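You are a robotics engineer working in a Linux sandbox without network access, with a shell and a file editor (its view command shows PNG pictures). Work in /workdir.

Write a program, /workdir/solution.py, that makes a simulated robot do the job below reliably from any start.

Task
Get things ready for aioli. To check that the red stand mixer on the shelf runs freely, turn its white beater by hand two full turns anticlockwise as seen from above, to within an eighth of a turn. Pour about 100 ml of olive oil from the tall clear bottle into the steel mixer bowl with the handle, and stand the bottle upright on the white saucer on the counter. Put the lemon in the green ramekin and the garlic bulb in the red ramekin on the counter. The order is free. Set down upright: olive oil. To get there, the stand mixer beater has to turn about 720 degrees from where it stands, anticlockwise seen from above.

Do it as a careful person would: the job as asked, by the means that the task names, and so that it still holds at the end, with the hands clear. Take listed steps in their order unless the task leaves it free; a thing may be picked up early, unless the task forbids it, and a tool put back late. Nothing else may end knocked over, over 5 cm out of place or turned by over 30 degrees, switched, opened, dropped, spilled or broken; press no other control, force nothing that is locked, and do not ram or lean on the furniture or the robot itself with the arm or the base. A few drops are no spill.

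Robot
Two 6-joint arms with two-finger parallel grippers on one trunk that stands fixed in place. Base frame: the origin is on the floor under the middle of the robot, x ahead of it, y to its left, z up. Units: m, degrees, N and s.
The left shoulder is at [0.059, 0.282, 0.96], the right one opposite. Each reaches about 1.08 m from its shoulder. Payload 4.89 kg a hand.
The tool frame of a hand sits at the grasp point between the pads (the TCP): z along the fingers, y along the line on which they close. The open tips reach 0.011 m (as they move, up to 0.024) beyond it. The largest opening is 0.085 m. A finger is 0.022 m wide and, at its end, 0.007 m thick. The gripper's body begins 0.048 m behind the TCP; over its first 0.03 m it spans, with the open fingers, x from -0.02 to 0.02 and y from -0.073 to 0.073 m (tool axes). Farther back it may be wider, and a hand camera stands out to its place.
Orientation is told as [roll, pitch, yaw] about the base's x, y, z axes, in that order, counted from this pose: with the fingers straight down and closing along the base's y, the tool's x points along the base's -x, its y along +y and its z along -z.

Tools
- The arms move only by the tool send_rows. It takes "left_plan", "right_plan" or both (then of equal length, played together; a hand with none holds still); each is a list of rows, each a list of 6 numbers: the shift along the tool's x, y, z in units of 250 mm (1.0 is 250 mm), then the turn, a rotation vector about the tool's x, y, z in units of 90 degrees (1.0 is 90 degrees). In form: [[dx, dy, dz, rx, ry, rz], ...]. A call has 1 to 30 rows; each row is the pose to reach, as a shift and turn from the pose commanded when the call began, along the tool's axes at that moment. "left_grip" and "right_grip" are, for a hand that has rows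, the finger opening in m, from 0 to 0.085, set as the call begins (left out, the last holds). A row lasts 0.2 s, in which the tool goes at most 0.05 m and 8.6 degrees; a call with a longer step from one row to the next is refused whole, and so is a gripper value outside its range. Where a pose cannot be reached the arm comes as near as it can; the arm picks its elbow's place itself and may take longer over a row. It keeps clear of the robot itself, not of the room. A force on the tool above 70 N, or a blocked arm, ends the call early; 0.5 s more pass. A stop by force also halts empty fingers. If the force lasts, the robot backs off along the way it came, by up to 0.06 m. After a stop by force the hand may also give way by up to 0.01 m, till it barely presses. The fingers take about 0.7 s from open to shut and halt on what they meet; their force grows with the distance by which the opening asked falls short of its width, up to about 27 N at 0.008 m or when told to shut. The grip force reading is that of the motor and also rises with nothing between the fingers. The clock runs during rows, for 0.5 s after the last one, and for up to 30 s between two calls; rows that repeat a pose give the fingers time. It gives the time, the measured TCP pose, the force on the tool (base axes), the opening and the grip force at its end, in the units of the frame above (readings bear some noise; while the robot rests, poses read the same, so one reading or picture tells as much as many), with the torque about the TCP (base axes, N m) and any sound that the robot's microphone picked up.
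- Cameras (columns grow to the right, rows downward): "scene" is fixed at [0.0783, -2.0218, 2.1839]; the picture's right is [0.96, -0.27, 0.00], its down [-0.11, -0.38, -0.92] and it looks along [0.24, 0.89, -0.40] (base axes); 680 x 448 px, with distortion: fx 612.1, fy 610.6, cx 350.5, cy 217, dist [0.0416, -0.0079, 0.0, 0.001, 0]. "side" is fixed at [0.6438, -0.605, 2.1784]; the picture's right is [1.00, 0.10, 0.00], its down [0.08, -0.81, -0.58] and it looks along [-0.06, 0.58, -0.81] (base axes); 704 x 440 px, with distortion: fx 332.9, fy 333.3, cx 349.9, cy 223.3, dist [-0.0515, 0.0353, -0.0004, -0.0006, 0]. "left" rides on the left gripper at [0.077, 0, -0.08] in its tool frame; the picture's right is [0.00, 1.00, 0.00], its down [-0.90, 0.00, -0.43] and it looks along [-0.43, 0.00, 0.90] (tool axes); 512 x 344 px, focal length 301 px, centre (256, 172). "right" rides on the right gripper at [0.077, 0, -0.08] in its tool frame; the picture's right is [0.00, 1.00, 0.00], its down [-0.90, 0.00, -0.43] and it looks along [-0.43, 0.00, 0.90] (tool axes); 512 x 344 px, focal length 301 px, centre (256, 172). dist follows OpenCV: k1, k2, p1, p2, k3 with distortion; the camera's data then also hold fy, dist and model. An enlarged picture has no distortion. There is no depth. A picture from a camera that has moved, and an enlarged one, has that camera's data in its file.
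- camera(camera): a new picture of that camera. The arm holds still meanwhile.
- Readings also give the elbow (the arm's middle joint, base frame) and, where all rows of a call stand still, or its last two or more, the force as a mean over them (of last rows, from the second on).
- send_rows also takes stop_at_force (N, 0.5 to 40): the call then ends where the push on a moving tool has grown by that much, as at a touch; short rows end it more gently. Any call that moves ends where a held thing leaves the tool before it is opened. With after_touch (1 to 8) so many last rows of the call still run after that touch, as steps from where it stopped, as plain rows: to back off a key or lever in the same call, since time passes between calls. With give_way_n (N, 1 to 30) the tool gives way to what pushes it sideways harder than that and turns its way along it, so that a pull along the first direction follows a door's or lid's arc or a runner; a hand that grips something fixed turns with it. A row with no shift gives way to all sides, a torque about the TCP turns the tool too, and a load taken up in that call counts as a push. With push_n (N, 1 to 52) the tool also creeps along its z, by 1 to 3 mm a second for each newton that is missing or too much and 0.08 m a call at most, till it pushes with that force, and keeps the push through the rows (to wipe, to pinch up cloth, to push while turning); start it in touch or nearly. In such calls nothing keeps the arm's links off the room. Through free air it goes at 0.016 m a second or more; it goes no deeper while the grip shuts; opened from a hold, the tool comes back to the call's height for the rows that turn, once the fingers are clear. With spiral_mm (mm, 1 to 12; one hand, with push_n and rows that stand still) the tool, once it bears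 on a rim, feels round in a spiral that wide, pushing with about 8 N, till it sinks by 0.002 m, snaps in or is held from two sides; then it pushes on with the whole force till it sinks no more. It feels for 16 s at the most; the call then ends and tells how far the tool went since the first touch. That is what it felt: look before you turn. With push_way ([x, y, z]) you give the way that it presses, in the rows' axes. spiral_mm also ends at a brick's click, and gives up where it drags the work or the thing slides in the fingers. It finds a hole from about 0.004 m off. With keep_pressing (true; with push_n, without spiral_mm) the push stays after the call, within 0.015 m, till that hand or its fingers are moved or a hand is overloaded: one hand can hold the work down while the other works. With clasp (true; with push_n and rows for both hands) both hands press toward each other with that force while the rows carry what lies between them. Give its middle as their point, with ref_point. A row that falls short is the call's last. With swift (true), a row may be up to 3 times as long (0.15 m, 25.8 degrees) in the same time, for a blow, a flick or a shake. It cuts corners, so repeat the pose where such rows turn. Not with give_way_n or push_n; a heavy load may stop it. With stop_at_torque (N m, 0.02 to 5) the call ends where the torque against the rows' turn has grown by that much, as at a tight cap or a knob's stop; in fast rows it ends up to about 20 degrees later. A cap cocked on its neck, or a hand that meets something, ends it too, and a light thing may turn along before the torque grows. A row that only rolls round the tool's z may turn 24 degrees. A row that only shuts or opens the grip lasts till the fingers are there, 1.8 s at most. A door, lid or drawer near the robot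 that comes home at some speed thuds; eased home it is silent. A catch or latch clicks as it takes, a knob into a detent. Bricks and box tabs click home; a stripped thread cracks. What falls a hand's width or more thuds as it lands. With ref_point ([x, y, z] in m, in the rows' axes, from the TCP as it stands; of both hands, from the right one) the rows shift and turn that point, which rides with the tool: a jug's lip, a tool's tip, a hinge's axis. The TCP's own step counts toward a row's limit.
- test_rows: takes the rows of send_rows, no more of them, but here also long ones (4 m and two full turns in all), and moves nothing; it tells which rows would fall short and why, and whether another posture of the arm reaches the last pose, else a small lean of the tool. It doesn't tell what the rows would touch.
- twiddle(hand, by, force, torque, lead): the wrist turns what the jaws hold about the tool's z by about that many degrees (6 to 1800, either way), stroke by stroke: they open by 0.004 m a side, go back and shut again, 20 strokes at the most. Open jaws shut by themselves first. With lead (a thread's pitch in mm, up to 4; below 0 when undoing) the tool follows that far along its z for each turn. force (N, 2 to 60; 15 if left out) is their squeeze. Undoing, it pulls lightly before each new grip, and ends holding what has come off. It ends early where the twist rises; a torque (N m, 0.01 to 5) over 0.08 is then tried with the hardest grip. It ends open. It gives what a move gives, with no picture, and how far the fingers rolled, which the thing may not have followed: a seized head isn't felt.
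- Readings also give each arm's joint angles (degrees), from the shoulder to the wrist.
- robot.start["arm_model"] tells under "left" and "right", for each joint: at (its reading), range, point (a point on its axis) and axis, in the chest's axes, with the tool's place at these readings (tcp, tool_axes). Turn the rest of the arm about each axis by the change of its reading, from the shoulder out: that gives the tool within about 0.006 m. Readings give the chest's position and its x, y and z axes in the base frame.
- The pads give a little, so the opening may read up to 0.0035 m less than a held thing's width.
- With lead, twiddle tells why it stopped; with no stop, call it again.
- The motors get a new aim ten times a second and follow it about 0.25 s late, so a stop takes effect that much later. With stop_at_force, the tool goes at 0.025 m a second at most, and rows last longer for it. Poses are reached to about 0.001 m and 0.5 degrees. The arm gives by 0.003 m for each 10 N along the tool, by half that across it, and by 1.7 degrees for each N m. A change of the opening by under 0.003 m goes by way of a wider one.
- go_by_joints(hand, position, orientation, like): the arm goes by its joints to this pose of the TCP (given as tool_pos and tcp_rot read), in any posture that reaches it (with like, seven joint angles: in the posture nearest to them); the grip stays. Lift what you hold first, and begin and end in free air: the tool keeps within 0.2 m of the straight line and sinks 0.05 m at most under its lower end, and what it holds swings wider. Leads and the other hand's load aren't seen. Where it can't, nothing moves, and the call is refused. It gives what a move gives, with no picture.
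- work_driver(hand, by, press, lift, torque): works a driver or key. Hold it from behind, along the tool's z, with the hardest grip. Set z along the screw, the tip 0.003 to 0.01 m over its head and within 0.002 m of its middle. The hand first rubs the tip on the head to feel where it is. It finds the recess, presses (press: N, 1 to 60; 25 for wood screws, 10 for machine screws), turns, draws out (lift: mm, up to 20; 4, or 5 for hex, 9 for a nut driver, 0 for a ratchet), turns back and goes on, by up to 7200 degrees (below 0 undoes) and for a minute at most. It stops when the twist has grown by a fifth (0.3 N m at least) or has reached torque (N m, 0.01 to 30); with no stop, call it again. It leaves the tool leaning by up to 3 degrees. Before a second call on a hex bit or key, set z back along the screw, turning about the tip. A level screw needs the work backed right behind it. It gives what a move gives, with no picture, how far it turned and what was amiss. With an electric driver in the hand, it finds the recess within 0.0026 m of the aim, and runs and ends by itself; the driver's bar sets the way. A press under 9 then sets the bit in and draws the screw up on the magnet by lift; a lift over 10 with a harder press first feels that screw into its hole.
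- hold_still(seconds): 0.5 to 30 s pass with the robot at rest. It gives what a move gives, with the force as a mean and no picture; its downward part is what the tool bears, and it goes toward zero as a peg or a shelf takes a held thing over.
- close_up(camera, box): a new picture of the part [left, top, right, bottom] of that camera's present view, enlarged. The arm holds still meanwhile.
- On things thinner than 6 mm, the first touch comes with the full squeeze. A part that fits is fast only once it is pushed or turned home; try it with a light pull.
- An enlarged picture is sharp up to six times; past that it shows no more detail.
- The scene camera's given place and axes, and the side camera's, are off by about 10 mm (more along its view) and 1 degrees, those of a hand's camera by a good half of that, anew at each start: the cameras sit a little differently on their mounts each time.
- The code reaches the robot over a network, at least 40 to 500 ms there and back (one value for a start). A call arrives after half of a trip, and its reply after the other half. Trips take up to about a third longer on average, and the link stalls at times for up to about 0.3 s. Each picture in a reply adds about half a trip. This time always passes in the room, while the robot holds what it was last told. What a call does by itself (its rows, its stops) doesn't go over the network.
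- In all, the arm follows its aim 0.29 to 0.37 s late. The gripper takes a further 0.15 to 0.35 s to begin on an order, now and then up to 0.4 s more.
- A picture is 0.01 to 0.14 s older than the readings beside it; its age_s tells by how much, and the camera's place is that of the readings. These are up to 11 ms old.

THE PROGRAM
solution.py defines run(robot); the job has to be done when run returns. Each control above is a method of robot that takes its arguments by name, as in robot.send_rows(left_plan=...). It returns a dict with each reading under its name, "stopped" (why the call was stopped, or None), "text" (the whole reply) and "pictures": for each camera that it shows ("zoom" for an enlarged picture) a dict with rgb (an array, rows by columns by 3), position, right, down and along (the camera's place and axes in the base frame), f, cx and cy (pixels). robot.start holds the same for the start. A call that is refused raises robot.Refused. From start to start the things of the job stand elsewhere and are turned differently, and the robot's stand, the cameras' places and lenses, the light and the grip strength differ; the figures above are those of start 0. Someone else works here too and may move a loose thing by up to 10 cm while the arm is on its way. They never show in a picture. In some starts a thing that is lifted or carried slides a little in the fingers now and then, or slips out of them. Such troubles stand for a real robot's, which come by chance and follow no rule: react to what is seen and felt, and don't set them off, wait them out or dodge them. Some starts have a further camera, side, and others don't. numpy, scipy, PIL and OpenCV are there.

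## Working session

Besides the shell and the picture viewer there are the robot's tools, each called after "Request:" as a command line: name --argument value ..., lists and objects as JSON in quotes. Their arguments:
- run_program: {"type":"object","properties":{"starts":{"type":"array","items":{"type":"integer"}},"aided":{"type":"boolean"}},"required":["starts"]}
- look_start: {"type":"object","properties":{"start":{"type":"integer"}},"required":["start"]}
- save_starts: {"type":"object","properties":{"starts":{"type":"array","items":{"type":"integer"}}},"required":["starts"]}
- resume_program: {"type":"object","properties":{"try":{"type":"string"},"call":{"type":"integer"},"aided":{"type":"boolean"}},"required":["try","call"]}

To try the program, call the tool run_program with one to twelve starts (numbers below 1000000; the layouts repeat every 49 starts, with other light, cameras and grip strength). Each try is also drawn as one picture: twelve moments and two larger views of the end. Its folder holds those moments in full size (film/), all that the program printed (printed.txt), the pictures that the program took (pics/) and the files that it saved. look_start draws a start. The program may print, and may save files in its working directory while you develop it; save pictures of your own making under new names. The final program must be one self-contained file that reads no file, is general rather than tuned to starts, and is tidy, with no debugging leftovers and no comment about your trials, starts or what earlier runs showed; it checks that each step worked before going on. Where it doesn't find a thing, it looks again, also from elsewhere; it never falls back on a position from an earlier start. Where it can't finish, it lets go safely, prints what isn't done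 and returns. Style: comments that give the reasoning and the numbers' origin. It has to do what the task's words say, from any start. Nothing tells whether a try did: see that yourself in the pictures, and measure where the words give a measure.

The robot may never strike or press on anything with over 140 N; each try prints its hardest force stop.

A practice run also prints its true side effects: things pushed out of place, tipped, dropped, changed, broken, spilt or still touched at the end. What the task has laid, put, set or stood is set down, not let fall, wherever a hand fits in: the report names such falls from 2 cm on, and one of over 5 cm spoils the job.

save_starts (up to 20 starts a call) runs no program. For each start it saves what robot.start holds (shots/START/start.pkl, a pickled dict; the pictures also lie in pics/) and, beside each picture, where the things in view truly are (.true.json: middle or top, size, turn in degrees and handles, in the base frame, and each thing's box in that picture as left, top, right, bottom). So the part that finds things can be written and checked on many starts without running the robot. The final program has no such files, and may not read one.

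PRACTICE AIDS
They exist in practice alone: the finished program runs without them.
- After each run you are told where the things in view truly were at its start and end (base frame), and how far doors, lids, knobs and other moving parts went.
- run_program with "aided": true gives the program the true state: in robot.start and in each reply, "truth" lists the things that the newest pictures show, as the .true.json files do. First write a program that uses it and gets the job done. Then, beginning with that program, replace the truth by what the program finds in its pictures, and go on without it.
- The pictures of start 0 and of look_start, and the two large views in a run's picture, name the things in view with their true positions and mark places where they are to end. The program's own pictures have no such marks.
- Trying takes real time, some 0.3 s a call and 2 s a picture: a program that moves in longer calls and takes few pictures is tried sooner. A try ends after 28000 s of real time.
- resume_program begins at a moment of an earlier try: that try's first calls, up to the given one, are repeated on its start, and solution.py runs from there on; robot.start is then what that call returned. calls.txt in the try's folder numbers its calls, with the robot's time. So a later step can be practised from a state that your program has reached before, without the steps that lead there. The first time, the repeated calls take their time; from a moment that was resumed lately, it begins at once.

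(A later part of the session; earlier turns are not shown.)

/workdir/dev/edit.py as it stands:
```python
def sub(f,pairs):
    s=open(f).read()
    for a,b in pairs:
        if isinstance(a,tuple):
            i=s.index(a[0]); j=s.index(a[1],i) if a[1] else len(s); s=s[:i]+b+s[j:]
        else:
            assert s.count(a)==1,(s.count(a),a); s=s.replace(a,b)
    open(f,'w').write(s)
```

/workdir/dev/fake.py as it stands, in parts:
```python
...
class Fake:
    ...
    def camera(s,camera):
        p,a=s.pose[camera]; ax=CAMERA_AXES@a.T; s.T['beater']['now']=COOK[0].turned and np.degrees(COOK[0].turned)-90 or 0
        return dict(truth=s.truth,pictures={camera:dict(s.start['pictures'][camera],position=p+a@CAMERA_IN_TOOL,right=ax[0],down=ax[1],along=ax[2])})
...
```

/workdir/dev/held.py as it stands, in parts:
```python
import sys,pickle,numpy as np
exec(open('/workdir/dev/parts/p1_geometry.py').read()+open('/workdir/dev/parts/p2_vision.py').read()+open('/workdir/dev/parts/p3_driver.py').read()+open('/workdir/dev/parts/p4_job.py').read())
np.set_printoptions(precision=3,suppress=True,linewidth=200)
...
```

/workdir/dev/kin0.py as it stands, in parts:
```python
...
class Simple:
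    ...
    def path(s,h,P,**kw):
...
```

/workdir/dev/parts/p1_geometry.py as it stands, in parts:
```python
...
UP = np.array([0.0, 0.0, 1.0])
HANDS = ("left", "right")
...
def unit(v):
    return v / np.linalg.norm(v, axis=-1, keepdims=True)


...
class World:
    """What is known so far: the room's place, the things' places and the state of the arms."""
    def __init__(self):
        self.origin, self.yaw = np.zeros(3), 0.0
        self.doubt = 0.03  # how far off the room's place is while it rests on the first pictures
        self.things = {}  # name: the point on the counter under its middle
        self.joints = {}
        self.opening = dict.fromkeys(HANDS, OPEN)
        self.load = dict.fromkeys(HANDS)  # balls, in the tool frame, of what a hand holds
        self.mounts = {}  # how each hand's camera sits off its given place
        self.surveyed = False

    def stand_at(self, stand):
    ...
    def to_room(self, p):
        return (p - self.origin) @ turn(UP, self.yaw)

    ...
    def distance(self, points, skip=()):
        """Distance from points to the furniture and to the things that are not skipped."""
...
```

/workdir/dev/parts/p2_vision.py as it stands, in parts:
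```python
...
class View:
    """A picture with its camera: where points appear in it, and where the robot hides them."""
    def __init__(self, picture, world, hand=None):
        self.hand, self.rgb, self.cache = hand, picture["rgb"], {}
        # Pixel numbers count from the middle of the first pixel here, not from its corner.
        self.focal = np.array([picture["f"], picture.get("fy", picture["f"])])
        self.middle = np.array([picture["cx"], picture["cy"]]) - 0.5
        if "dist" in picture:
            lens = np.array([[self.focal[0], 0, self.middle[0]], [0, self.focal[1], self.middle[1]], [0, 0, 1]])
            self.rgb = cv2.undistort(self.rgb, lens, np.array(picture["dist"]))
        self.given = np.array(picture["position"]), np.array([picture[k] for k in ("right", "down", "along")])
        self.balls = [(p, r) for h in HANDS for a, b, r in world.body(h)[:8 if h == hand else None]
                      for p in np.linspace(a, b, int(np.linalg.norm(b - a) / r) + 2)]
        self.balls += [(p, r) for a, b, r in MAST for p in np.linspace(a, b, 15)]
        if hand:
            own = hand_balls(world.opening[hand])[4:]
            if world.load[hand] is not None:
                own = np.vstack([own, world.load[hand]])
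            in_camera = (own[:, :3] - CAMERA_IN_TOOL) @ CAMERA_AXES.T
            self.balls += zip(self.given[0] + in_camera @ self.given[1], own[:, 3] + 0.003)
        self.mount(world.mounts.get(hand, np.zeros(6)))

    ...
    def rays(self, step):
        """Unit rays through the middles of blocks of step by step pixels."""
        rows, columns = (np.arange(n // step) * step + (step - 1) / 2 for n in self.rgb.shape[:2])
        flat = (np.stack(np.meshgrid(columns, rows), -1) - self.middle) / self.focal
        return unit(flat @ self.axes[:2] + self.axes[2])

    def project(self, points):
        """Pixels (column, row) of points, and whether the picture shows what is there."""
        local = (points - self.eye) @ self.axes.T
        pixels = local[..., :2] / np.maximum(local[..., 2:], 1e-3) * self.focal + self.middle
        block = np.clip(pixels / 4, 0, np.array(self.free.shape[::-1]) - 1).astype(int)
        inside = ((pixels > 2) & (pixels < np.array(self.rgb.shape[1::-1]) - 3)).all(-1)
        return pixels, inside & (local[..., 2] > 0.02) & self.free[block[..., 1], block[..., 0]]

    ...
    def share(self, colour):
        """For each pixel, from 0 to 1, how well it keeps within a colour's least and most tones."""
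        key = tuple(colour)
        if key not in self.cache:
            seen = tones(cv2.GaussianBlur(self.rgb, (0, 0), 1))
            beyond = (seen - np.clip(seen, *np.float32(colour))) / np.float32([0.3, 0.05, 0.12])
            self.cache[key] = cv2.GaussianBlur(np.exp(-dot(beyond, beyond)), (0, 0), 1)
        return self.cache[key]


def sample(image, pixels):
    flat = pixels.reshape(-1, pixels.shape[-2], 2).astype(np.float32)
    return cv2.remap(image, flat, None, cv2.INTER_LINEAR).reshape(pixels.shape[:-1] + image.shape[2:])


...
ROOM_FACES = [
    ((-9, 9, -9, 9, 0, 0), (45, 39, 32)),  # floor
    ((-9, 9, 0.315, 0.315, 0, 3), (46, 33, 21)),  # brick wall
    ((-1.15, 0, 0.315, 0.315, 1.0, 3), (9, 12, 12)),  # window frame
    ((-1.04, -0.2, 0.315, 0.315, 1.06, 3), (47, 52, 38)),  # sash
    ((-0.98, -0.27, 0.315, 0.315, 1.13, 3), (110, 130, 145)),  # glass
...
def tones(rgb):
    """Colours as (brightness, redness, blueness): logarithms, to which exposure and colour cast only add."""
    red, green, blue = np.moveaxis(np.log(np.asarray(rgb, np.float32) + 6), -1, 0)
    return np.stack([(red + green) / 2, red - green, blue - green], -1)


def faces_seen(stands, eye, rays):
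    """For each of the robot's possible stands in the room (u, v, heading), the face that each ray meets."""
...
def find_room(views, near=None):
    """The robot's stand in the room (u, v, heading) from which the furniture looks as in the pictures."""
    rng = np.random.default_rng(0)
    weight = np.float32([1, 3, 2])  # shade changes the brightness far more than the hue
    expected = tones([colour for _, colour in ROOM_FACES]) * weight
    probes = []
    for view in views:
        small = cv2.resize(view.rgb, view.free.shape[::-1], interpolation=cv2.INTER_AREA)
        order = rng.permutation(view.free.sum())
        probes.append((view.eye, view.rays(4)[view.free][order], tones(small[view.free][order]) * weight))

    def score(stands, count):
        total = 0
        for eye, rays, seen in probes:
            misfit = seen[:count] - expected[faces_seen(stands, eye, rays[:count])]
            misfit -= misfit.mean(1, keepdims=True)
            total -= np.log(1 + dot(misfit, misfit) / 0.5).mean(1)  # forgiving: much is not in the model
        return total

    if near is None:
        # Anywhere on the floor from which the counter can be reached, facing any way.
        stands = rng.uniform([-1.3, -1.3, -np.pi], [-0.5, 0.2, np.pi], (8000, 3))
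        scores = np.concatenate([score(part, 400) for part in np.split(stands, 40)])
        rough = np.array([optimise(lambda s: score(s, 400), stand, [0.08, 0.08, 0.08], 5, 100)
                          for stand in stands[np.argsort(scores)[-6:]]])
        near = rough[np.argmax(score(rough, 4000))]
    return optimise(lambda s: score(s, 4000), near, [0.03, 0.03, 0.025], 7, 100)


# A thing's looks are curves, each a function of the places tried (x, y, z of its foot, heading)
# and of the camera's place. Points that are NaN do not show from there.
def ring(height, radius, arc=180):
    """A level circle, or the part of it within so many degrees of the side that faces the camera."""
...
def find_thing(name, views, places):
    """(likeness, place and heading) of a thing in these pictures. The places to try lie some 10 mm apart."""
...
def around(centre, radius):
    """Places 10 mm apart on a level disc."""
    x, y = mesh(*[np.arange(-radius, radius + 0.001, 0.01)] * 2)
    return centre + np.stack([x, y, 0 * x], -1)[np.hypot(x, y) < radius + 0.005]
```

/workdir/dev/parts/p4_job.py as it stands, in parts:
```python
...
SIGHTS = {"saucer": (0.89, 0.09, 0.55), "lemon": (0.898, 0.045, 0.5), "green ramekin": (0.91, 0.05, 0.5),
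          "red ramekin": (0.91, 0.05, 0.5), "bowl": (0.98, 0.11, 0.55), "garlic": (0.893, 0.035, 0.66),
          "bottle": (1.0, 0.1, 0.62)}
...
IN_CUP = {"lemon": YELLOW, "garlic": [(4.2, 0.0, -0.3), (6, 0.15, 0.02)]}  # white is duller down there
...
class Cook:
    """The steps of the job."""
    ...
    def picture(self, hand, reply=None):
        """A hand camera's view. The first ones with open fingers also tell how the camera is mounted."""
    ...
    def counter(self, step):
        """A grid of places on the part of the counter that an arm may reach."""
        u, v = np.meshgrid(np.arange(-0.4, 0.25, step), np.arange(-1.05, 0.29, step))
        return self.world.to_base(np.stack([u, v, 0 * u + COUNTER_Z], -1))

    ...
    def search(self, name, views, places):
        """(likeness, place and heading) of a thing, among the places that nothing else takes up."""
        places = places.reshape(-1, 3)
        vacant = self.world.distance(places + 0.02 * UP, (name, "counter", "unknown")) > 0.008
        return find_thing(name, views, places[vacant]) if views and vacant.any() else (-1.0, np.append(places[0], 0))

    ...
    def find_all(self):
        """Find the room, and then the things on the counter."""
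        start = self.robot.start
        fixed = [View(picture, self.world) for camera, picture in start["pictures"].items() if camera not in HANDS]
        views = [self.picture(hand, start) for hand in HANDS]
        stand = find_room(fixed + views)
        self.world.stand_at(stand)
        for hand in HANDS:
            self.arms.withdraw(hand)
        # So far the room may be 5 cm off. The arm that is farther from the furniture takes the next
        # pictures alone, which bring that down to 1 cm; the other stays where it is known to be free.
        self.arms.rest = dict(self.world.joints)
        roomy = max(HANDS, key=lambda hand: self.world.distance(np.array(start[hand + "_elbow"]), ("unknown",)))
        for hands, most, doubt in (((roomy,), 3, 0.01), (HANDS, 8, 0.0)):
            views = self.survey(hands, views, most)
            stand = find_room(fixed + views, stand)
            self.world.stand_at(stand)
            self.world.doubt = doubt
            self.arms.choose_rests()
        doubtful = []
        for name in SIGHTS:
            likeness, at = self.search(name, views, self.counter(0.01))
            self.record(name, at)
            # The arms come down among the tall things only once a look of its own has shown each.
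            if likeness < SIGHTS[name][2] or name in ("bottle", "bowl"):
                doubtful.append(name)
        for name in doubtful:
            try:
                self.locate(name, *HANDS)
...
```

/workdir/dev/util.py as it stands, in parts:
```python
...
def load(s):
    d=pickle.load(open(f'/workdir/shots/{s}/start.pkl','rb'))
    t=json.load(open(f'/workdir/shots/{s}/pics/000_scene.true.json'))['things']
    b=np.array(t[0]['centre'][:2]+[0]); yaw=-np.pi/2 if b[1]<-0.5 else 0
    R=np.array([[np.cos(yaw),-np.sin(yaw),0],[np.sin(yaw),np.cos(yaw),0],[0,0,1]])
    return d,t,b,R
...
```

```bash
cd /workdir/dev; export OMP_NUM_THREADS=1; cat > cast.py <<'EOF'
import sys,pickle,glob,re,os,numpy as np
from numpy import array
exec(open('/workdir/dev/parts/p1_geometry.py').read()+open('/workdir/dev/parts/p2_vision.py').read())
np.set_printoptions(precision=2,suppress=True,linewidth=200)
out=[]
for d in sorted(glob.glob('/workdir/runs/01[28]_*')+glob.glob('/workdir/runs/02[01]_*')):
    try: D=pickle.load(open(d+'/views.pkl','rb')); L=open(d+'/log.txt').read()
    except Exception: continue
    m=re.search(r'p(\d+) find_all (\(.*\))',L)
    if not m: continue
    n0=int(m.group(1)); T=eval(m.group(2))[2]
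    g=re.search(r"p(\d+) take \('\w+', 'garlic'",L); ng=int(g.group(1)) if g else 0
    W=World(); W.mounts=D['mounts']; W.origin,W.yaw=D['origin'],D['yaw']; W.doubt=0; W.things=dict(T); W.surveyed=True
    stand=np.append(W.to_room(np.zeros(3))[:2],-W.yaw); ex=tones([c for _,c in ROOM_FACES])
    for i,e in enumerate(D['log'][:ng+1]):
        W.opening,W.joints,W.load=e['opening'],e['joints'],e['load']; v=View(e['pic'],W,e['hand'])
        small=cv2.resize(v.rgb,v.free.shape[::-1],interpolation=cv2.INTER_AREA)
        f=faces_seen(stand[None],v.eye,v.rays(4)[v.free])[0]; mis=tones(small[v.free])-ex[f]
        r=dict(run=os.path.basename(d),hand=e['hand'],i=i,first=i<=n0,room=np.median(mis,0),faces={k:(np.median(mis[f==k],0),(f==k).sum()) for k in set(f)},grey=tones(small[v.free]).mean(0))
        tn=tones(cv2.GaussianBlur(v.rgb,(0,0),1))
        for n,z,rr in(('garlic',.025,.012),('saucer',.015,.05)):
            if n not in T: continue
            c=T[n]+z*UP; s=np.linspace(c,v.eye,30)[3:]
            px,ok=v.project(around(c,rr))
            if ok.all() and W.distance(s,(n,'counter')).min()>.015 and np.linalg.norm(c-v.eye)<.7: r[n]=np.median(sample(tn,px),0)
        out.append(r)
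pickle.dump(out,open('/tmp/cast.pkl','wb'))
for run in sorted({r['run'] for r in out}):
    for h in HANDS:
        R=[r for r in out if r['run']==run and r['hand']==h]
        f=lambda k,R=R:(np.median([r[k] for r in R if k in r],0) if any(k in r for r in R) else np.full(3,np.nan))
        print(run,h[0],len(R),'room',f('room'),'garlic',f('garlic'),'saucer',f('saucer'))
EOF
time python3 - < cast.py
```

```text
012_start10 l 19 room [0.03 0.02 0.01] garlic [ 5.38  0.08 -0.06] saucer [nan nan nan]
012_start10 r 8 room [ 0.02 -0.   -0.02] garlic [ 5.06  0.11 -0.16] saucer [ 5.29  0.08 -0.15]
012_start12 l 12 room [-0.09  0.12  0.  ] garlic [ 5.47  0.06 -0.05] saucer [5.56 0.   0.  ]
012_start12 r 14 room [-0.06 -0.02  0.  ] garlic [ 5.13  0.09 -0.12] saucer [ 5.14  0.06 -0.1 ]
012_start13 l 12 room [-0.07  0.08  0.  ] garlic [ 5.4   0.06 -0.07] saucer [ 5.54  0.01 -0.04]
012_start13 r 15 room [-0.12 -0.02 -0.01] garlic [ 4.99  0.08 -0.13] saucer [ 5.07  0.05 -0.09]
012_start15 l 15 room [-0.21  0.01  0.04] garlic [ 5.21  0.05 -0.02] saucer [ 5.41 -0.01 -0.05]
012_start15 r 11 room [-0.09  0.   -0.01] garlic [ 5.04  0.11 -0.14] saucer [ 5.1   0.07 -0.11]
012_start17 l 15 room [0.01 0.02 0.05] garlic [ 5.44  0.06 -0.05] saucer [5.56 0.   0.  ]
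012_start17 r 12 room [ 0.04 -0.01 -0.02] garlic [ 5.32  0.09 -0.12] saucer [ 5.22  0.07 -0.11]
012_start20 l 12 room [-0.    0.11  0.03] garlic [ 5.46  0.06 -0.02] saucer [5.56 0.   0.  ]
012_start20 r 14 room [ 0.06 -0.03 -0.02] garlic [ 5.27  0.09 -0.15] saucer [ 5.18  0.05 -0.14]
012_start26 l 12 room [-0.03  0.09 -0.02] garlic [ 5.29  0.07 -0.06] saucer [ 5.54  0.01 -0.04]
012_start26 r 14 room [ 0.04 -0.13  0.02] garlic [ 5.22 -0.01 -0.1 ] saucer [ 5.23 -0.05 -0.09]
012_start35 l 1 room [ 0.35  0.04 -0.04] garlic [nan nan nan] saucer [nan nan nan]
012_start35 r 27 room [ 0.27 -0.01  0.03] garlic [ 5.37  0.08 -0.11] saucer [ 5.56  0.   -0.06]
012_start4 l 14 room [-0.02  0.03  0.06] garlic [ 5.42  0.04 -0.01] saucer [5.56 0.   0.  ]
012_start4 r 14 room [ 0.03 -0.03  0.01] garlic [ 5.06  0.08 -0.11] saucer [ 5.23  0.04 -0.06]
012_start9 l 18 room [ 0.03 -0.    0.05] garlic [ 5.19  0.09 -0.1 ] saucer [ 5.45  0.04 -0.07]
012_start9 r 8 room [ 0.15 -0.02  0.01] garlic [ 5.05  0.1  -0.13] saucer [nan nan nan]
018_start104 l 13 room [0.05 0.09 0.01] garlic [ 5.36  0.08 -0.08] saucer [ 5.56  0.   -0.04]
018_start104 r 14 room [-0.07 -0.03  0.03] garlic [ 5.16  0.07 -0.1 ] saucer [ 5.14  0.04 -0.07]
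018_start114 l 13 room [0.14 0.07 0.06] garlic [ 5.56  0.   -0.02] saucer [5.56 0.   0.  ]
018_start114 r 14 room [ 0.09 -0.06  0.02] garlic [ 5.16  0.07 -0.13] saucer [ 5.41  0.04 -0.11]
018_start117 l 15 room [ 0.16 -0.04  0.06] garlic [ 5.49  0.02 -0.02] saucer [5.56 0.   0.  ]
018_start117 r 12 room [-0.11 -0.06  0.04] garlic [ 5.14  0.07 -0.11] saucer [ 5.18  0.05 -0.12]
018_start119 l 19 room [ 0.11 -0.01 -0.  ] garlic [ 5.32  0.05 -0.02] saucer [ 5.47  0.02 -0.07]
018_start119 r 7 room [ 0.25  0.01 -0.03] garlic [ 5.4   0.1  -0.15] saucer [ 5.37  0.07 -0.11]
018_start120 l 15 room [ 0.07 -0.01  0.08] garlic [ 5.38  0.04 -0.01] saucer [ 5.55  0.   -0.04]
018_start120 r 12 room [ 0.03 -0.06  0.01] garlic [ 5.09  0.05 -0.08] saucer [ 5.12  0.02 -0.13]
018_start122 l 12 room [0.05 0.1  0.  ] garlic [ 5.46  0.06 -0.05] saucer [ 5.55  0.02 -0.07]
018_start122 r 15 room [ 0.04  0.02 -0.01] garlic [ 5.26  0.12 -0.15] saucer [ 5.2   0.09 -0.14]
018_start123 l 14 room [-0.04  0.03  0.07] garlic [ 5.47  0.05 -0.05] saucer [ 5.56  0.01 -0.04]
018_start123 r 13 room [-0.12 -0.05  0.01] garlic [ 4.99  0.05 -0.11] saucer [ 5.11  0.02 -0.08]
018_start125 l 12 room [0.03 0.08 0.05] garlic [5.52 0.02 0.  ] saucer [ 5.56  0.   -0.  ]
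018_start125 r 15 room [ 0.04 -0.05  0.02] garlic [ 4.98  0.05 -0.1 ] saucer [nan nan nan]
018_start126 l 12 room [-0.01  0.09  0.  ] garlic [ 5.43  0.06 -0.04] saucer [5.56 0.   0.  ]
018_start126 r 14 room [-0.09 -0.01 -0.05] garlic [ 4.87  0.1  -0.16] saucer [ 5.12  0.07 -0.13]
018_start127 l 19 room [ 0.01 -0.12  0.13] garlic [ 5.4  -0.05  0.01] saucer [ 5.49 -0.05 -0.03]
018_start127 r 10 room [-0.05 -0.03  0.01] garlic [ 5.    0.09 -0.09] saucer [ 5.12  0.06 -0.07]
018_start14 l 14 room [0.01 0.05 0.  ] garlic [ 5.29  0.08 -0.11] saucer [ 5.36  0.06 -0.14]
018_start14 r 14 room [-0.08 -0.02 -0.01] garlic [ 4.99  0.09 -0.17] saucer [ 5.12  0.06 -0.12]
018_start9 l 20 room [-0.02 -0.01  0.04] garlic [ 5.01  0.09 -0.08] saucer [ 5.34  0.04 -0.07]
018_start9 r 7 room [ 0.07 -0.02  0.01] garlic [ 4.94  0.1  -0.13] saucer [nan nan nan]
020_start115 l 15 room [-0.11  0.    0.08] garlic [ 5.2   0.06 -0.03] saucer [5.41 0.01 0.01]
020_start115 r 12 room [-0.04 -0.08 -0.01] garlic [ 5.08  0.03 -0.1 ] saucer [ 5.23  0.01 -0.1 ]
020_start128 l 13 room [0.03 0.16 0.02] garlic [nan nan nan] saucer [nan nan nan]
020_start128 r 14 room [ 0.19  0.05 -0.02] garlic [ 5.25  0.14 -0.13] saucer [ 5.4   0.1  -0.09]
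020_start129 l 13 room [-0.11  0.08 -0.02] garlic [ 5.44  0.05 -0.08] saucer [5.56 0.   0.  ]
020_start129 r 14 room [-0.    0.   -0.02] garlic [ 5.1   0.11 -0.14] saucer [ 5.18  0.08 -0.14]
020_start130 l 16 room [ 0.13 -0.03  0.08] garlic [ 5.42  0.06 -0.06] saucer [ 5.56  0.   -0.  ]
020_start130 r 11 room [ 0.05 -0.05 -0.01] garlic [ 5.23  0.05 -0.07] saucer [ 5.16  0.02 -0.08]
020_start131 l 18 room [ 0.08 -0.02  0.02] garlic [ 5.39  0.05 -0.07] saucer [nan nan nan]
020_start131 r 10 room [ 0.01  0.01 -0.  ] garlic [ 4.97  0.11 -0.12] saucer [ 5.14  0.08 -0.12]
020_start132 l 13 room [ 0.08  0.11 -0.  ] garlic [ 5.37  0.08 -0.03] saucer [ 5.55  0.02 -0.03]
020_start132 r 13 room [ 0.18  0.   -0.03] garlic [ 5.33  0.11 -0.17] saucer [ 5.27  0.08 -0.12]
020_start134 l 12 room [0.23 0.15 0.02] garlic [ 5.39  0.11 -0.03] saucer [ 5.56  0.   -0.01]
020_start134 r 15 room [-0.01 -0.01 -0.02] garlic [ 5.17  0.1  -0.15] saucer [ 5.1   0.07 -0.13]
020_start135 l 20 room [ 0.14 -0.01  0.03] garlic [ 5.29  0.06 -0.03] saucer [ 5.5   0.01 -0.04]
020_start135 r 17 room [ 0.01 -0.05 -0.01] garlic [ 4.92  0.06 -0.12] saucer [ 5.21  0.02 -0.09]
020_start136 l 19 room [-0.04  0.01  0.02] garlic [ 5.35  0.07 -0.06] saucer [ 5.56  0.   -0.  ]
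020_start136 r 9 room [-0.01 -0.   -0.04] garlic [ 5.12  0.09 -0.12] saucer [ 5.13  0.07 -0.13]
020_start137 l 15 room [-0.06  0.03  0.04] garlic [ 5.32  0.05 -0.03] saucer [ 5.52  0.   -0.04]
020_start137 r 12 room [-0.02 -0.07  0.06] garlic [ 5.18  0.06 -0.09] saucer [ 5.17  0.04 -0.09]
020_start142 l 13 room [0.02 0.02 0.06] garlic [ 5.46  0.   -0.02] saucer [ 5.55 -0.03  0.  ]
020_start142 r 14 room [-0.   -0.05  0.  ] garlic [ 5.24  0.06 -0.14] saucer [ 5.14  0.04 -0.1 ]
020_start176 l 15 room [ 0.04 -0.05  0.08] garlic [ 5.4   0.01 -0.02] saucer [ 5.55  0.01 -0.06]
020_start176 r 12 room [ 0.05 -0.03  0.01] garlic [ 5.37  0.1  -0.12] saucer [ 5.24  0.08 -0.1 ]
021_start138 l 5 room [ 0.47 -0.01  0.04] garlic [ 5.51  0.   -0.02] saucer [nan nan nan]
021_start138 r 17 room [ 0.02 -0.02 -0.04] garlic [ 5.12  0.08 -0.17] saucer [ 5.11  0.05 -0.13]
021_start139 l 11 room [ 0.16 -0.06  0.1 ] garlic [ 5.36  0.04 -0.07] saucer [ 5.52  0.01 -0.1 ]
021_start139 r 11 room [ 0.08 -0.06  0.02] garlic [nan nan nan] saucer [nan nan nan]
021_start140 l 8 room [0.31 0.   0.08] garlic [ 5.46  0.07 -0.05] saucer [nan nan nan]
021_start140 r 32 room [ 0.04 -0.06  0.02] garlic [ 5.16  0.06 -0.1 ] saucer [ 5.2   0.02 -0.07]
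021_start141 l 5 room [ 0.24 -0.05  0.06] garlic [ 5.42  0.05 -0.02] saucer [ 5.56  0.   -0.01]
021_start141 r 17 room [ 0.02 -0.04  0.01] garlic [ 5.04  0.08 -0.12] saucer [ 5.27  0.04 -0.11]
021_start143 l 9 room [ 0.28  0.1  -0.02] garlic [ 5.31  0.17 -0.1 ] saucer [ 5.55  0.02 -0.14]
021_start143 r 15 room [ 0.02  0.   -0.05] garlic [ 5.28  0.1  -0.11] saucer [ 5.14  0.07 -0.15]
021_start144 l 5 room [ 0.4  -0.01  0.07] garlic [ 5.51  0.03 -0.02] saucer [nan nan nan]
021_start144 r 17 room [ 0.13 -0.04  0.01] garlic [ 5.08  0.07 -0.11] saucer [ 5.22  0.04 -0.1 ]
021_start145 l 9 room [0.29 0.08 0.  ] garlic [ 5.37  0.14 -0.06] saucer [ 5.55  0.03 -0.08]
021_start145 r 14 room [ 0.04 -0.05  0.02] garlic [ 4.94  0.04 -0.01] saucer [ 5.28  0.03 -0.09]
021_start146 l 5 room [ 0.39 -0.03  0.1 ] garlic [ 5.41  0.07 -0.05] saucer [5.56 0.   0.  ]
021_start146 r 16 room [-0.06 -0.06  0.03] garlic [ 5.13  0.07 -0.1 ] saucer [ 5.06  0.07 -0.12]
real	0m22.775s
user	0m19.039s
sys	0m4.122s
```

```bash
cd /workdir/dev; export OMP_NUM_THREADS=1; python3 - <<'EOF'
import pickle,numpy as np
np.set_printoptions(precision=3,suppress=True,linewidth=200)
out=pickle.load(open('/tmp/cast.pkl','rb'))
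for k in range(15):
    X=np.array([r['faces'][k][0] for r in out if k in r['faces'] and r['faces'][k][1]>300])
    if len(X)<10: continue
    # within camera scatter
    G={}
    for r in out:
        if k in r['faces'] and r['faces'][k][1]>300: G.setdefault((r['run'],r['hand']),[]).append(r['faces'][k][0])
    w=np.vstack([np.array(v)-np.median(v,0) for v in G.values() if len(v)>2])
    M={c:np.median(v,0) for c,v in G.items()}
    g={c:np.median([r['garlic'] for r in out if (r['run'],r['hand'])==c and 'garlic' in r] or [[np.nan]*3],0) for c in M}
    a=np.array([[*M[c],*g[c]] for c in M]); a=a[~np.isnan(a).any(1)&(a[:,3]<5.42)]
    print(k,len(X),'median',np.median(X,0),'within',w.std(0),'between',a[:,:3].std(0),'corr',np.corrcoef(a[:,1],a[:,4])[0,1].round(2),np.corrcoef(a[:,2],a[:,5])[0,1].round(2),'garlic sd',a[:,3:].std(0),'after',(a[:,3:]-a[:,:3]).std(0))
EOF
```

```text
0 377 median [ 0.229 -0.005 -0.013] within [0.297 0.035 0.039] between [0.23  0.039 0.04 ] corr 0.78 0.26 garlic sd [0.152 0.033 0.046] after [0.179 0.024 0.052]
1 353 median [ 0.144 -0.005 -0.068] within [0.307 0.128 0.163] between [0.182 0.073 0.107] corr 0.48 0.25 garlic sd [0.153 0.033 0.046] after [0.171 0.064 0.106]
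2 151 median [ 0.294 -0.059  0.063] within [0.165 0.043 0.025] between [0.194 0.071 0.04 ] corr 0.76 0.47 garlic sd [0.153 0.034 0.045] after [0.179 0.05  0.044]
3 83 median [ 0.246  0.003 -0.199] within [0.083 0.011 0.01 ] between [0.145 0.036 0.035] corr 0.94 0.16 garlic sd [0.156 0.032 0.044] after [0.155 0.012 0.051]Traceback (most recent call last):
  File "<stdin>", line 11, in <module>
    return _nx.concatenate(arrs, 0, dtype=dtype, casting=casting)
           ~~~~~~~~~~~~~~~^^^^^^^^^^^^^^^^^^^^^^^^^^^^^^^^^^^^^^^
ValueError: need at least one array to concatenate
```

```bash
cd /workdir/dev; export OMP_NUM_THREADS=1; python3 - <<'EOF'
import pickle,numpy as np
np.set_printoptions(precision=3,suppress=True,linewidth=200)
out=pickle.load(open('/tmp/cast.pkl','rb'))
med={}
for k in range(15):
    X=np.array([r['faces'][k][0] for r in out if k in r['faces'] and r['faces'][k][1]>300])
    if len(X)<10: continue
    G={}
    for r in out:
        if k in r['faces'] and r['faces'][k][1]>300: G.setdefault((r['run'],r['hand']),[]).append(r['faces'][k][0])
    w=np.vstack([np.array(v)-np.median(v,0) for v in G.values() if len(v)>2] or [np.zeros(3)])
    M={c:np.median(v,0) for c,v in G.items()}
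    g={c:np.median([r['garlic'] for r in out if (r['run'],r['hand'])==c and 'garlic' in r] or [[np.nan]*3],0) for c in M}
    a=np.array([[*M[c],*g[c]] for c in M]); a=a[~np.isnan(a).any(1)&(a[:,3]<5.42)]
    print(k,len(X),'median',np.median(X,0),'within',w.std(0),'between',a[:,:3].std(0),'corr',np.corrcoef(a[:,1],a[:,4])[0,1].round(2),np.corrcoef(a[:,2],a[:,5])[0,1].round(2),'garlic sd',a[:,3:].std(0),'after',(a[:,3:]-a[:,:3]).std(0))
# per view
for k in (0,6,9):
    a=np.array([[*r['faces'][k][0],*r['garlic']] for r in out if k in r['faces'] and r['faces'][k][1]>300 and 'garlic' in r and r['garlic'][0]<5.42])
    print(k,len(a),a[:,3:].std(0),(a[:,3:]-a[:,:3]).std(0))
a=np.array([r['garlic'] for r in out if 'garlic' in r]); print(np.percentile(a,[0,1,5,50,95,99,100],axis=0))
EOF
```

```text
0 377 median [ 0.229 -0.005 -0.013] within [0.297 0.035 0.039] between [0.23  0.039 0.04 ] corr 0.78 0.26 garlic sd [0.152 0.033 0.046] after [0.179 0.024 0.052]
1 353 median [ 0.144 -0.005 -0.068] within [0.307 0.128 0.163] between [0.182 0.073 0.107] corr 0.48 0.25 garlic sd [0.153 0.033 0.046] after [0.171 0.064 0.106]
2 151 median [ 0.294 -0.059  0.063] within [0.165 0.043 0.025] between [0.194 0.071 0.04 ] corr 0.76 0.47 garlic sd [0.153 0.034 0.045] after [0.179 0.05  0.044]
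3 83 median [ 0.246  0.003 -0.199] within [0.083 0.011 0.01 ] between [0.145 0.036 0.035] corr 0.94 0.16 garlic sd [0.156 0.032 0.044] after [0.155 0.012 0.051]
4 36 median [-0.459  0.06   0.101] within [0. 0. 0.] between [0.213 0.063 0.189] corr 0.23 -0.52 garlic sd [0.15  0.026 0.038] after [0.233 0.063 0.211]
5 109 median [ 0.3    0.017 -0.03 ] within [0.123 0.079 0.123] between [0.191 0.037 0.058] corr 0.8 0.54 garlic sd [0.152 0.032 0.046] after [0.137 0.023 0.051]
6 857 median [ 0.097 -0.044  0.047] within [0.229 0.024 0.073] between [0.178 0.043 0.057] corr 0.83 0.8 garlic sd [0.152 0.033 0.046] after [0.135 0.024 0.034]
7 532 median [-0.069  0.005  0.06 ] within [0.217 0.037 0.068] between [0.193 0.044 0.05 ] corr 0.76 -0.01 garlic sd [0.152 0.033 0.046] after [0.147 0.029 0.068]
8 442 median [ 0.066 -0.015 -0.056] within [0.25  0.013 0.026] between [0.195 0.037 0.027] corr 0.84 0.52 garlic sd [0.152 0.033 0.046] after [0.176 0.02  0.039]
9 443 median [ 0.085 -0.007  0.028] within [0.202 0.02  0.069] between [0.147 0.036 0.038] corr 0.89 0.75 garlic sd [0.152 0.033 0.046] after [0.121 0.016 0.03 ]
10 275 median [-0.061  0.096 -0.005] within [0.062 0.041 0.161] between [0.104 0.041 0.054] corr 0.9 0.6 garlic sd [0.096 0.032 0.033] after [0.093 0.018 0.043]
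11 55 median [-0.137 -0.333  0.372] within [0.2   0.212 0.298] between [0.21  0.157 0.253] corr 0.35 0.07 garlic sd [0.099 0.032 0.034] after [0.174 0.149 0.253]
0 133 [0.156 0.036 0.052] [0.303 0.032 0.057]
6 194 [0.157 0.035 0.049] [0.281 0.034 0.074]
9 57 [0.14  0.032 0.044] [0.195 0.016 0.074]
[[ 4.711 -0.062 -0.207]
 [ 4.869 -0.049 -0.207]
 [ 4.918  0.001 -0.164]
 [ 5.244  0.07  -0.097]
 [ 5.489  0.116 -0.003]
 [ 5.563  0.164  0.016]
 [ 5.564  0.175  0.039]]
```

```bash
cd /workdir/dev; export OMP_NUM_THREADS=1; cp -r parts parts_020; python3 - <<'EOF'
import pickle,numpy as np
np.set_printoptions(precision=3,suppress=True,linewidth=200)
out=pickle.load(open('/tmp/cast.pkl','rb'))
cams=sorted({(r['run'],r['hand']) for r in out})
def wmed(v,w):
    o=np.argsort(v); c=np.cumsum(np.array(w)[o]); return np.array(v)[o][np.searchsorted(c,c[-1]/2)]
for faces,off in (((0,7,8,9),0),((0,6,7,8,9),0),((0,6,7,8,9),1),((6,),1),(range(15),1)):
    a=[];few=0
    for c in cams:
        R=[r for r in out if (r['run'],r['hand'])==c]
        F=[(r['faces'][k][0][1]+(.044 if off and k==6 else 0),r['faces'][k][1]) for r in R if r['first'] for k in faces if k in r['faces']]
        g=[r['garlic'][1] for r in R if 'garlic' in r and r['garlic'][0]<5.42]
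        if sum(f[1] for f in F)<1000: few+=1; continue
        if g: a.append((wmed(*zip(*F)),np.median(g)))
    a=np.array(a); d=a[:,1]-a[:,0]; print(faces,off,'few',few,len(a),'cast',np.percentile(a[:,0],[0,10,50,90,100]),'resid',np.percentile(d,[0,10,50,90,100]),d.std())
EOF
```

```text
(0, 7, 8, 9) 0 few 0 73 cast [-0.12  -0.044 -0.006  0.023  0.108] resid [0.036 0.054 0.088 0.106 0.12 ] 0.020936113
(0, 6, 7, 8, 9) 0 few 0 73 cast [-0.134 -0.061 -0.026  0.007  0.095] resid [0.048 0.079 0.103 0.116 0.125] 0.0155883
(0, 6, 7, 8, 9) 1 few 0 73 cast [-0.12  -0.043  0.001  0.031  0.129] resid [0.027 0.041 0.081 0.103 0.12 ] 0.023194937
(6,) 1 few 1 73 cast [-0.12  -0.043  0.006  0.04   0.129] resid [0.004 0.039 0.072 0.106 0.129] 0.024358666
range(0, 15) 1 few 0 73 cast [-0.12  -0.043  0.004  0.031  0.129] resid [0.027 0.041 0.079 0.103 0.12 ] 0.022765912
```

```bash
cd /workdir/dev; export OMP_NUM_THREADS=1; python3 - <<'EOF'
from edit import sub
sub('parts/p1_geometry.py',[("""        self.mounts = {}  # how each hand's camera sits off its given place
""","""        self.mounts = {}  # how each hand's camera sits off its given place
        self.casts = {}  # and how its tones differ from the usual ones
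""")])
sub('parts/p2_vision.py',[
("""        self.hand, self.rgb, self.cache = hand, picture["rgb"], {}
""","""        self.hand, self.rgb, self.casts, self.cache = hand, picture["rgb"], world.casts, {}
"""),
('''    def project(self, points):
''','''    def blocks(self):
        """The rays and tones of those blocks of 4 by 4 pixels that the robot does not hide."""
        small = cv2.resize(self.rgb, self.free.shape[::-1], interpolation=cv2.INTER_AREA)
        return self.rays(4)[self.free], tones(small[self.free])

    def project(self, points):
'''),
("""            beyond = (seen - np.clip(seen, *np.float32(colour))) / np.float32([0.3, 0.05, 0.12])
""","""            # The camera's cast widens the range rather than shifting it, since overexposed white has none.
            cast = self.casts.get(self.hand, np.zeros(3))
            least, most = np.float32(np.add(colour, [np.minimum(cast, 0), np.maximum(cast, 0)]))
            beyond = (seen - np.clip(seen, least, most)) / np.float32([0.3, 0.05, 0.12])
"""),
("""        small = cv2.resize(view.rgb, view.free.shape[::-1], interpolation=cv2.INTER_AREA)
        order = rng.permutation(view.free.sum())
        probes.append((view.eye, view.rays(4)[view.free][order], tones(small[view.free][order]) * weight))
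""","""        rays, seen = view.blocks()
        order = rng.permutation(len(rays))
        probes.append((view.eye, rays[order], seen[order] * weight))
"""),
("""

# A thing's looks are curves""",'''

def find_cast(views, stand):
    """How much redder and bluer than usual the furniture is in these pictures of one camera."""
    expected, misfits = tones([colour for _, colour in ROOM_FACES]), []
    for view in views:
        rays, seen = view.blocks()
        misfits.append(seen - expected[faces_seen(stand[None], view.eye, rays)[0]])
    return np.median(np.vstack(misfits), 0) * [0, 1, 1]


# A thing's looks are curves''')])
sub('parts/p4_job.py',[("""        doubtful = []
""","""        for hand in HANDS:
            self.world.casts[hand] = find_cast([view for view in views if view.hand == hand], stand)
        doubtful = []
""")])
EOF
cat > cast2.py <<'EOF'
import sys,pickle,glob,re,os,numpy as np
from numpy import array
exec(''.join(open(f).read() for f in sorted(glob.glob('/workdir/dev/parts/p*.py'))))
np.set_printoptions(precision=2,suppress=True,linewidth=200)
for d in sys.argv[1:]:
    D=pickle.load(open(d+'/views.pkl','rb')); L=open(d+'/log.txt').read()
    m=re.search(r'p(\d+) find_all (\(.*\))',L); n0=int(m.group(1)); T=eval(m.group(2))[2]
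    res={}
    for use in (0,1):
        W=World(); W.mounts=D['mounts']; W.origin,W.yaw=D['origin'],D['yaw']; W.doubt=0; W.surveyed=True
        stand=np.append(W.to_room(np.zeros(3))[:2],-W.yaw); V=[]
        for e in D['log']:
            W.opening,W.joints,W.load=e['opening'],e['joints'],e['load']; V.append(View(e['pic'],W,e['hand']))
        ns=int(re.search(r'p(\d+)   find saucer',L).group(1))+1
        if use:
            for h in HANDS: W.casts[h]=find_cast([v for v in V[:ns] if v.hand==h],stand)
        c=Cook.__new__(Cook); c.world=W; r=[]
        for n in SIGHTS:
            W.things={k:v for k,v in T.items() if k!=n}
            P=c.counter(.01).reshape(-1,3); far=np.linalg.norm(P-T[n],axis=1)>.09
            r.append((find_thing(n,V[:ns],around(T[n],.01))[0],c.search(n,V[:ns],P[far])[0]))
        ins=[]
        for f,cup in(('lemon','green ramekin'),('garlic','red ramekin')):
            mm=re.search(r"p(\d+) lies_in \('%s'"%f,L)
            if mm:
                v=V[int(mm.group(1))]; at=find_thing(cup,[v],around(T[cup],.11))[1][:3]
                ins.append(sample(v.share(IN_CUP[f]),v.project(around(at+.045*UP,.02))[0]).mean())
            v=[v for v in V[:n0+12] if v.project((T[cup]+.04*UP)[None])[1].all() and unit(v.eye-T[cup])[2]>.77]
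            ins.append(max([sample(x.share(IN_CUP[f]),x.project(around(T[cup]+.045*UP,.02))[0]).mean() for x in v],default=-1))
        print(os.path.basename(d),use,' '.join(f'{a:.2f}/{b:.2f}' for a,b in r),np.array(ins),*[x[1:] for x in W.casts.values()],flush=True)
EOF
R=/workdir/runs; (python3 - $R/021_start143 $R/021_start145 $R/020_start128 $R/020_start134 $R/020_start135 < cast2.py > /tmp/c0.txt 2>&1 &) ; time python3 - $R/018_start127 $R/012_start26 $R/020_start142 $R/018_start122 $R/020_start176 < cast2.py; sleep 10; cat /tmp/c0.txt
```

```text
018_start127 0 0.79/0.22 0.84/0.19 0.79/0.15 0.65/0.24 0.77/0.25 0.86/0.31 0.69/0.35 [0.64 0.   0.84 0.02]
018_start127 1 0.88/0.27 0.84/0.19 0.81/0.16 0.66/0.23 0.84/0.25 0.94/0.32 0.70/0.41 [0.64 0.   0.92 0.03] [-0.14  0.16] [-0.03 -0.01]
012_start26 0 0.64/0.28 0.82/0.17 0.74/0.20 0.63/0.20 0.93/0.27 0.91/0.29 0.88/0.34 [0.76 0.   0.67 0.17]
012_start26 1 0.86/0.28 0.83/0.17 0.78/0.20 0.66/0.20 0.92/0.26 0.92/0.43 0.92/0.37 [0.76 0.   0.75 0.22] [0.01 0.04] [-0.13 -0.01]
020_start142 0 0.85/0.26 0.83/0.17 0.68/0.11 0.78/0.13 0.71/0.35 0.92/0.42 0.62/0.43 [0.9  0.   0.97 0.  ]
020_start142 1 0.88/0.26 0.83/0.17 0.73/0.16 0.78/0.16 0.72/0.35 0.94/0.40 0.72/0.43 [0.9  0.   0.97 0.  ] [-0.08  0.11] [-0.03 -0.01]
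018_start122 0 0.89/0.31 0.81/0.19 0.69/0.19 0.70/0.20 0.91/0.44 0.80/0.34 0.69/0.35 [0.85 0.   0.86 0.  ]
018_start122 1 0.89/0.32 0.82/0.19 0.70/0.20 0.70/0.20 0.91/0.44 0.81/0.34 0.77/0.31 [0.85 0.   0.87 0.  ] [0.01 0.09] [ 0.01 -0.04]
020_start176 0 0.85/0.28 0.84/0.18 0.76/0.12 0.59/0.14 0.70/0.37 0.92/0.41 0.79/0.28 [0.58 0.   0.95 0.1 ]
020_start176 1 0.85/0.27 0.84/0.18 0.78/0.18 0.60/0.18 0.70/0.37 0.94/0.40 0.78/0.40 [0.6  0.   0.98 0.1 ] [-0.06  0.1 ] [-0.02  0.  ]
021_start143 0 0.81/0.30 0.84/0.16 0.72/0.27 0.82/0.27 0.81/0.36 0.61/0.52 0.49/0.36 [0.88 0.86 0.22 0.  ]
021_start143 1 0.81/0.31 0.84/0.16 0.74/0.27 0.83/0.27 0.90/0.32 0.67/0.48 0.74/0.36 [0.88 0.86 0.75 0.  ] [0.1 0. ] [-0.01 -0.07]
021_start145 0 0.84/0.33 0.84/0.18 0.55/0.20 0.83/0.20 0.90/0.30 0.43/0.54 0.69/0.36 [0.93 0.95 0.8  0.01]
021_start145 1 0.84/0.35 0.84/0.18 0.58/0.23 0.84/0.23 0.93/0.30 0.52/0.53 0.86/0.36 [0.93 0.95 0.8  0.01] [0.06 0.04] [-0.05  0.  ]
020_start128 0 0.90/0.29 0.78/0.18 0.74/0.22 0.93/0.32 0.83/0.41 0.76/0.38 0.75/0.42 [0.83 0.   0.88 0.  ]
020_start128 1 0.90/0.30 0.78/0.18 0.78/0.22 0.95/0.29 0.86/0.25 0.94/0.38 0.76/0.49 [0.85 0.   0.98 0.  ] [0.03 0.04] [ 0.04 -0.04]
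020_start134 0 0.87/0.27 0.84/0.18 0.81/0.20 0.85/0.20 0.86/0.36 0.79/0.35 0.76/0.33 [0.99 0.   0.64 0.  ]
020_start134 1 0.87/0.28 0.84/0.18 0.81/0.23 0.87/0.23 0.86/0.37 0.78/0.35 0.83/0.33 [0.99 0.   0.64 0.  ] [0.07 0.04] [-0.01 -0.03]
020_start135 0 0.89/0.24 0.82/0.19 0.77/0.17 0.90/0.19 0.86/0.27 0.43/0.45 0.74/0.34 [0.88 0.   0.87 0.02]
real	3m53.406s
user	3m49.335s
sys	0m0.986s
```

```bash
cd /workdir/dev; export OMP_NUM_THREADS=1; grep -vE "weigh|plan_pour" ../runs/021_start146/log.txt | sed -n '/bottle., True/,$p' | cut -c1-170 | tail -42; python3 - 021_start146 < held.py
```

```text
313s c108 p30 take ('right', 'bottle', True, 0.0668, 25.9)
355s c114 p30 stopped stopped in row 2 (right hand): the force on the tool changed by as much as was asked; the commanded 
358s c115 p30 release ('right', array([0.475, 0.228, 0.98 ]), array([ 0.596,  0.713, -0.37 ]))
362s c116 p30 let_go 
371s c119 p31   find saucer 1 9 0.78 [ 0.561 -0.079  0.87  -2.911] err 4
371s c119 p31   find saucer 1 489 0.78 [ 0.561 -0.079  0.87   0.816] err 4
375s c121 p32   find bowl 1 9 0.84 [0.642 0.409 0.87  1.07 ] err 3
375s c121 p32   find bowl 1 489 0.84 [0.642 0.409 0.87  1.07 ] err 3
387s c126 p34   find bottle 2 9 0.79 [0.469 0.219 0.87  1.074] err 4
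387s c126 p34   find bottle 2 489 0.79 [0.469 0.219 0.87  1.074] err 4
403s c130 p35   find bottle 1 9 0.62 [0.475 0.224 0.87  9.554] err 5
403s c130 p35   find bottle 1 489 0.62 [0.477 0.224 0.87  1.545] err 6
410s c133 p35 take ('left', 'bottle', True, 0.0666, 25.9)
454s c139 p36   find bowl 1 9 0.77 [ 0.641  0.417  0.87  -1.05 ] err 4
454s c139 p36   find bowl 1 489 0.77 [ 0.641  0.417  0.87  -1.05 ] err 4
531s c151 p37   find bowl 1 9 0.81 [ 0.638  0.417  0.87  -3.417] err 5
531s c151 p37   find bowl 1 489 0.81 [ 0.638  0.417  0.87  -0.06 ] err 5
562s c157 p38 pitch seen 12 held 22
570s c160 p39   find saucer 1 9 0.83 [ 0.562 -0.079  0.87  -5.76 ] err 4
570s c160 p39   find saucer 1 489 0.83 [ 0.562 -0.079  0.87   0.673] err 4
577s c162 p39 stopped stopped in row 4 (left hand): the force on the tool changed by as much as was asked; the commanded p
579s c163 p39 release ('left', array([ 0.56 , -0.079,  0.973]), array([ 0.758, -0.532, -0.376]))
594s c170 p41   find bottle 2 9 0.56 [ 0.554 -0.078  0.883 -1.726] err 3
594s c170 p41   find bottle 2 489 0.56 [ 0.554 -0.078  0.883 -1.128] err 3
598s c171 p41 end real 1970
021_start146 36 left [0.624 0.204 1.084] [0.067 0.815 0.575] [ 0.051  0.573 -0.818] [ -1.8  15.1 132.8 224.4  65.7  51.2]
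021_start146 37 left [0.624 0.212 1.084] [0.068 0.817 0.573] [ 0.047  0.571 -0.819] [ -3.1  14.7 133.3 224.2  64.5  51. ]
021_start146 38 left [0.62  0.212 1.083] [0.073 0.817 0.572] [ 0.049  0.57  -0.82 ] [ -3.4  14.4 133.9 224.4  63.9  50.9]
021_start146 39 left [ 0.558 -0.078  1.039] [0.003 0.004 1.   ] [ 0.574  0.819 -0.005] [ 33.5  25.7 115.7 209.4  88.5  -0.3]
```

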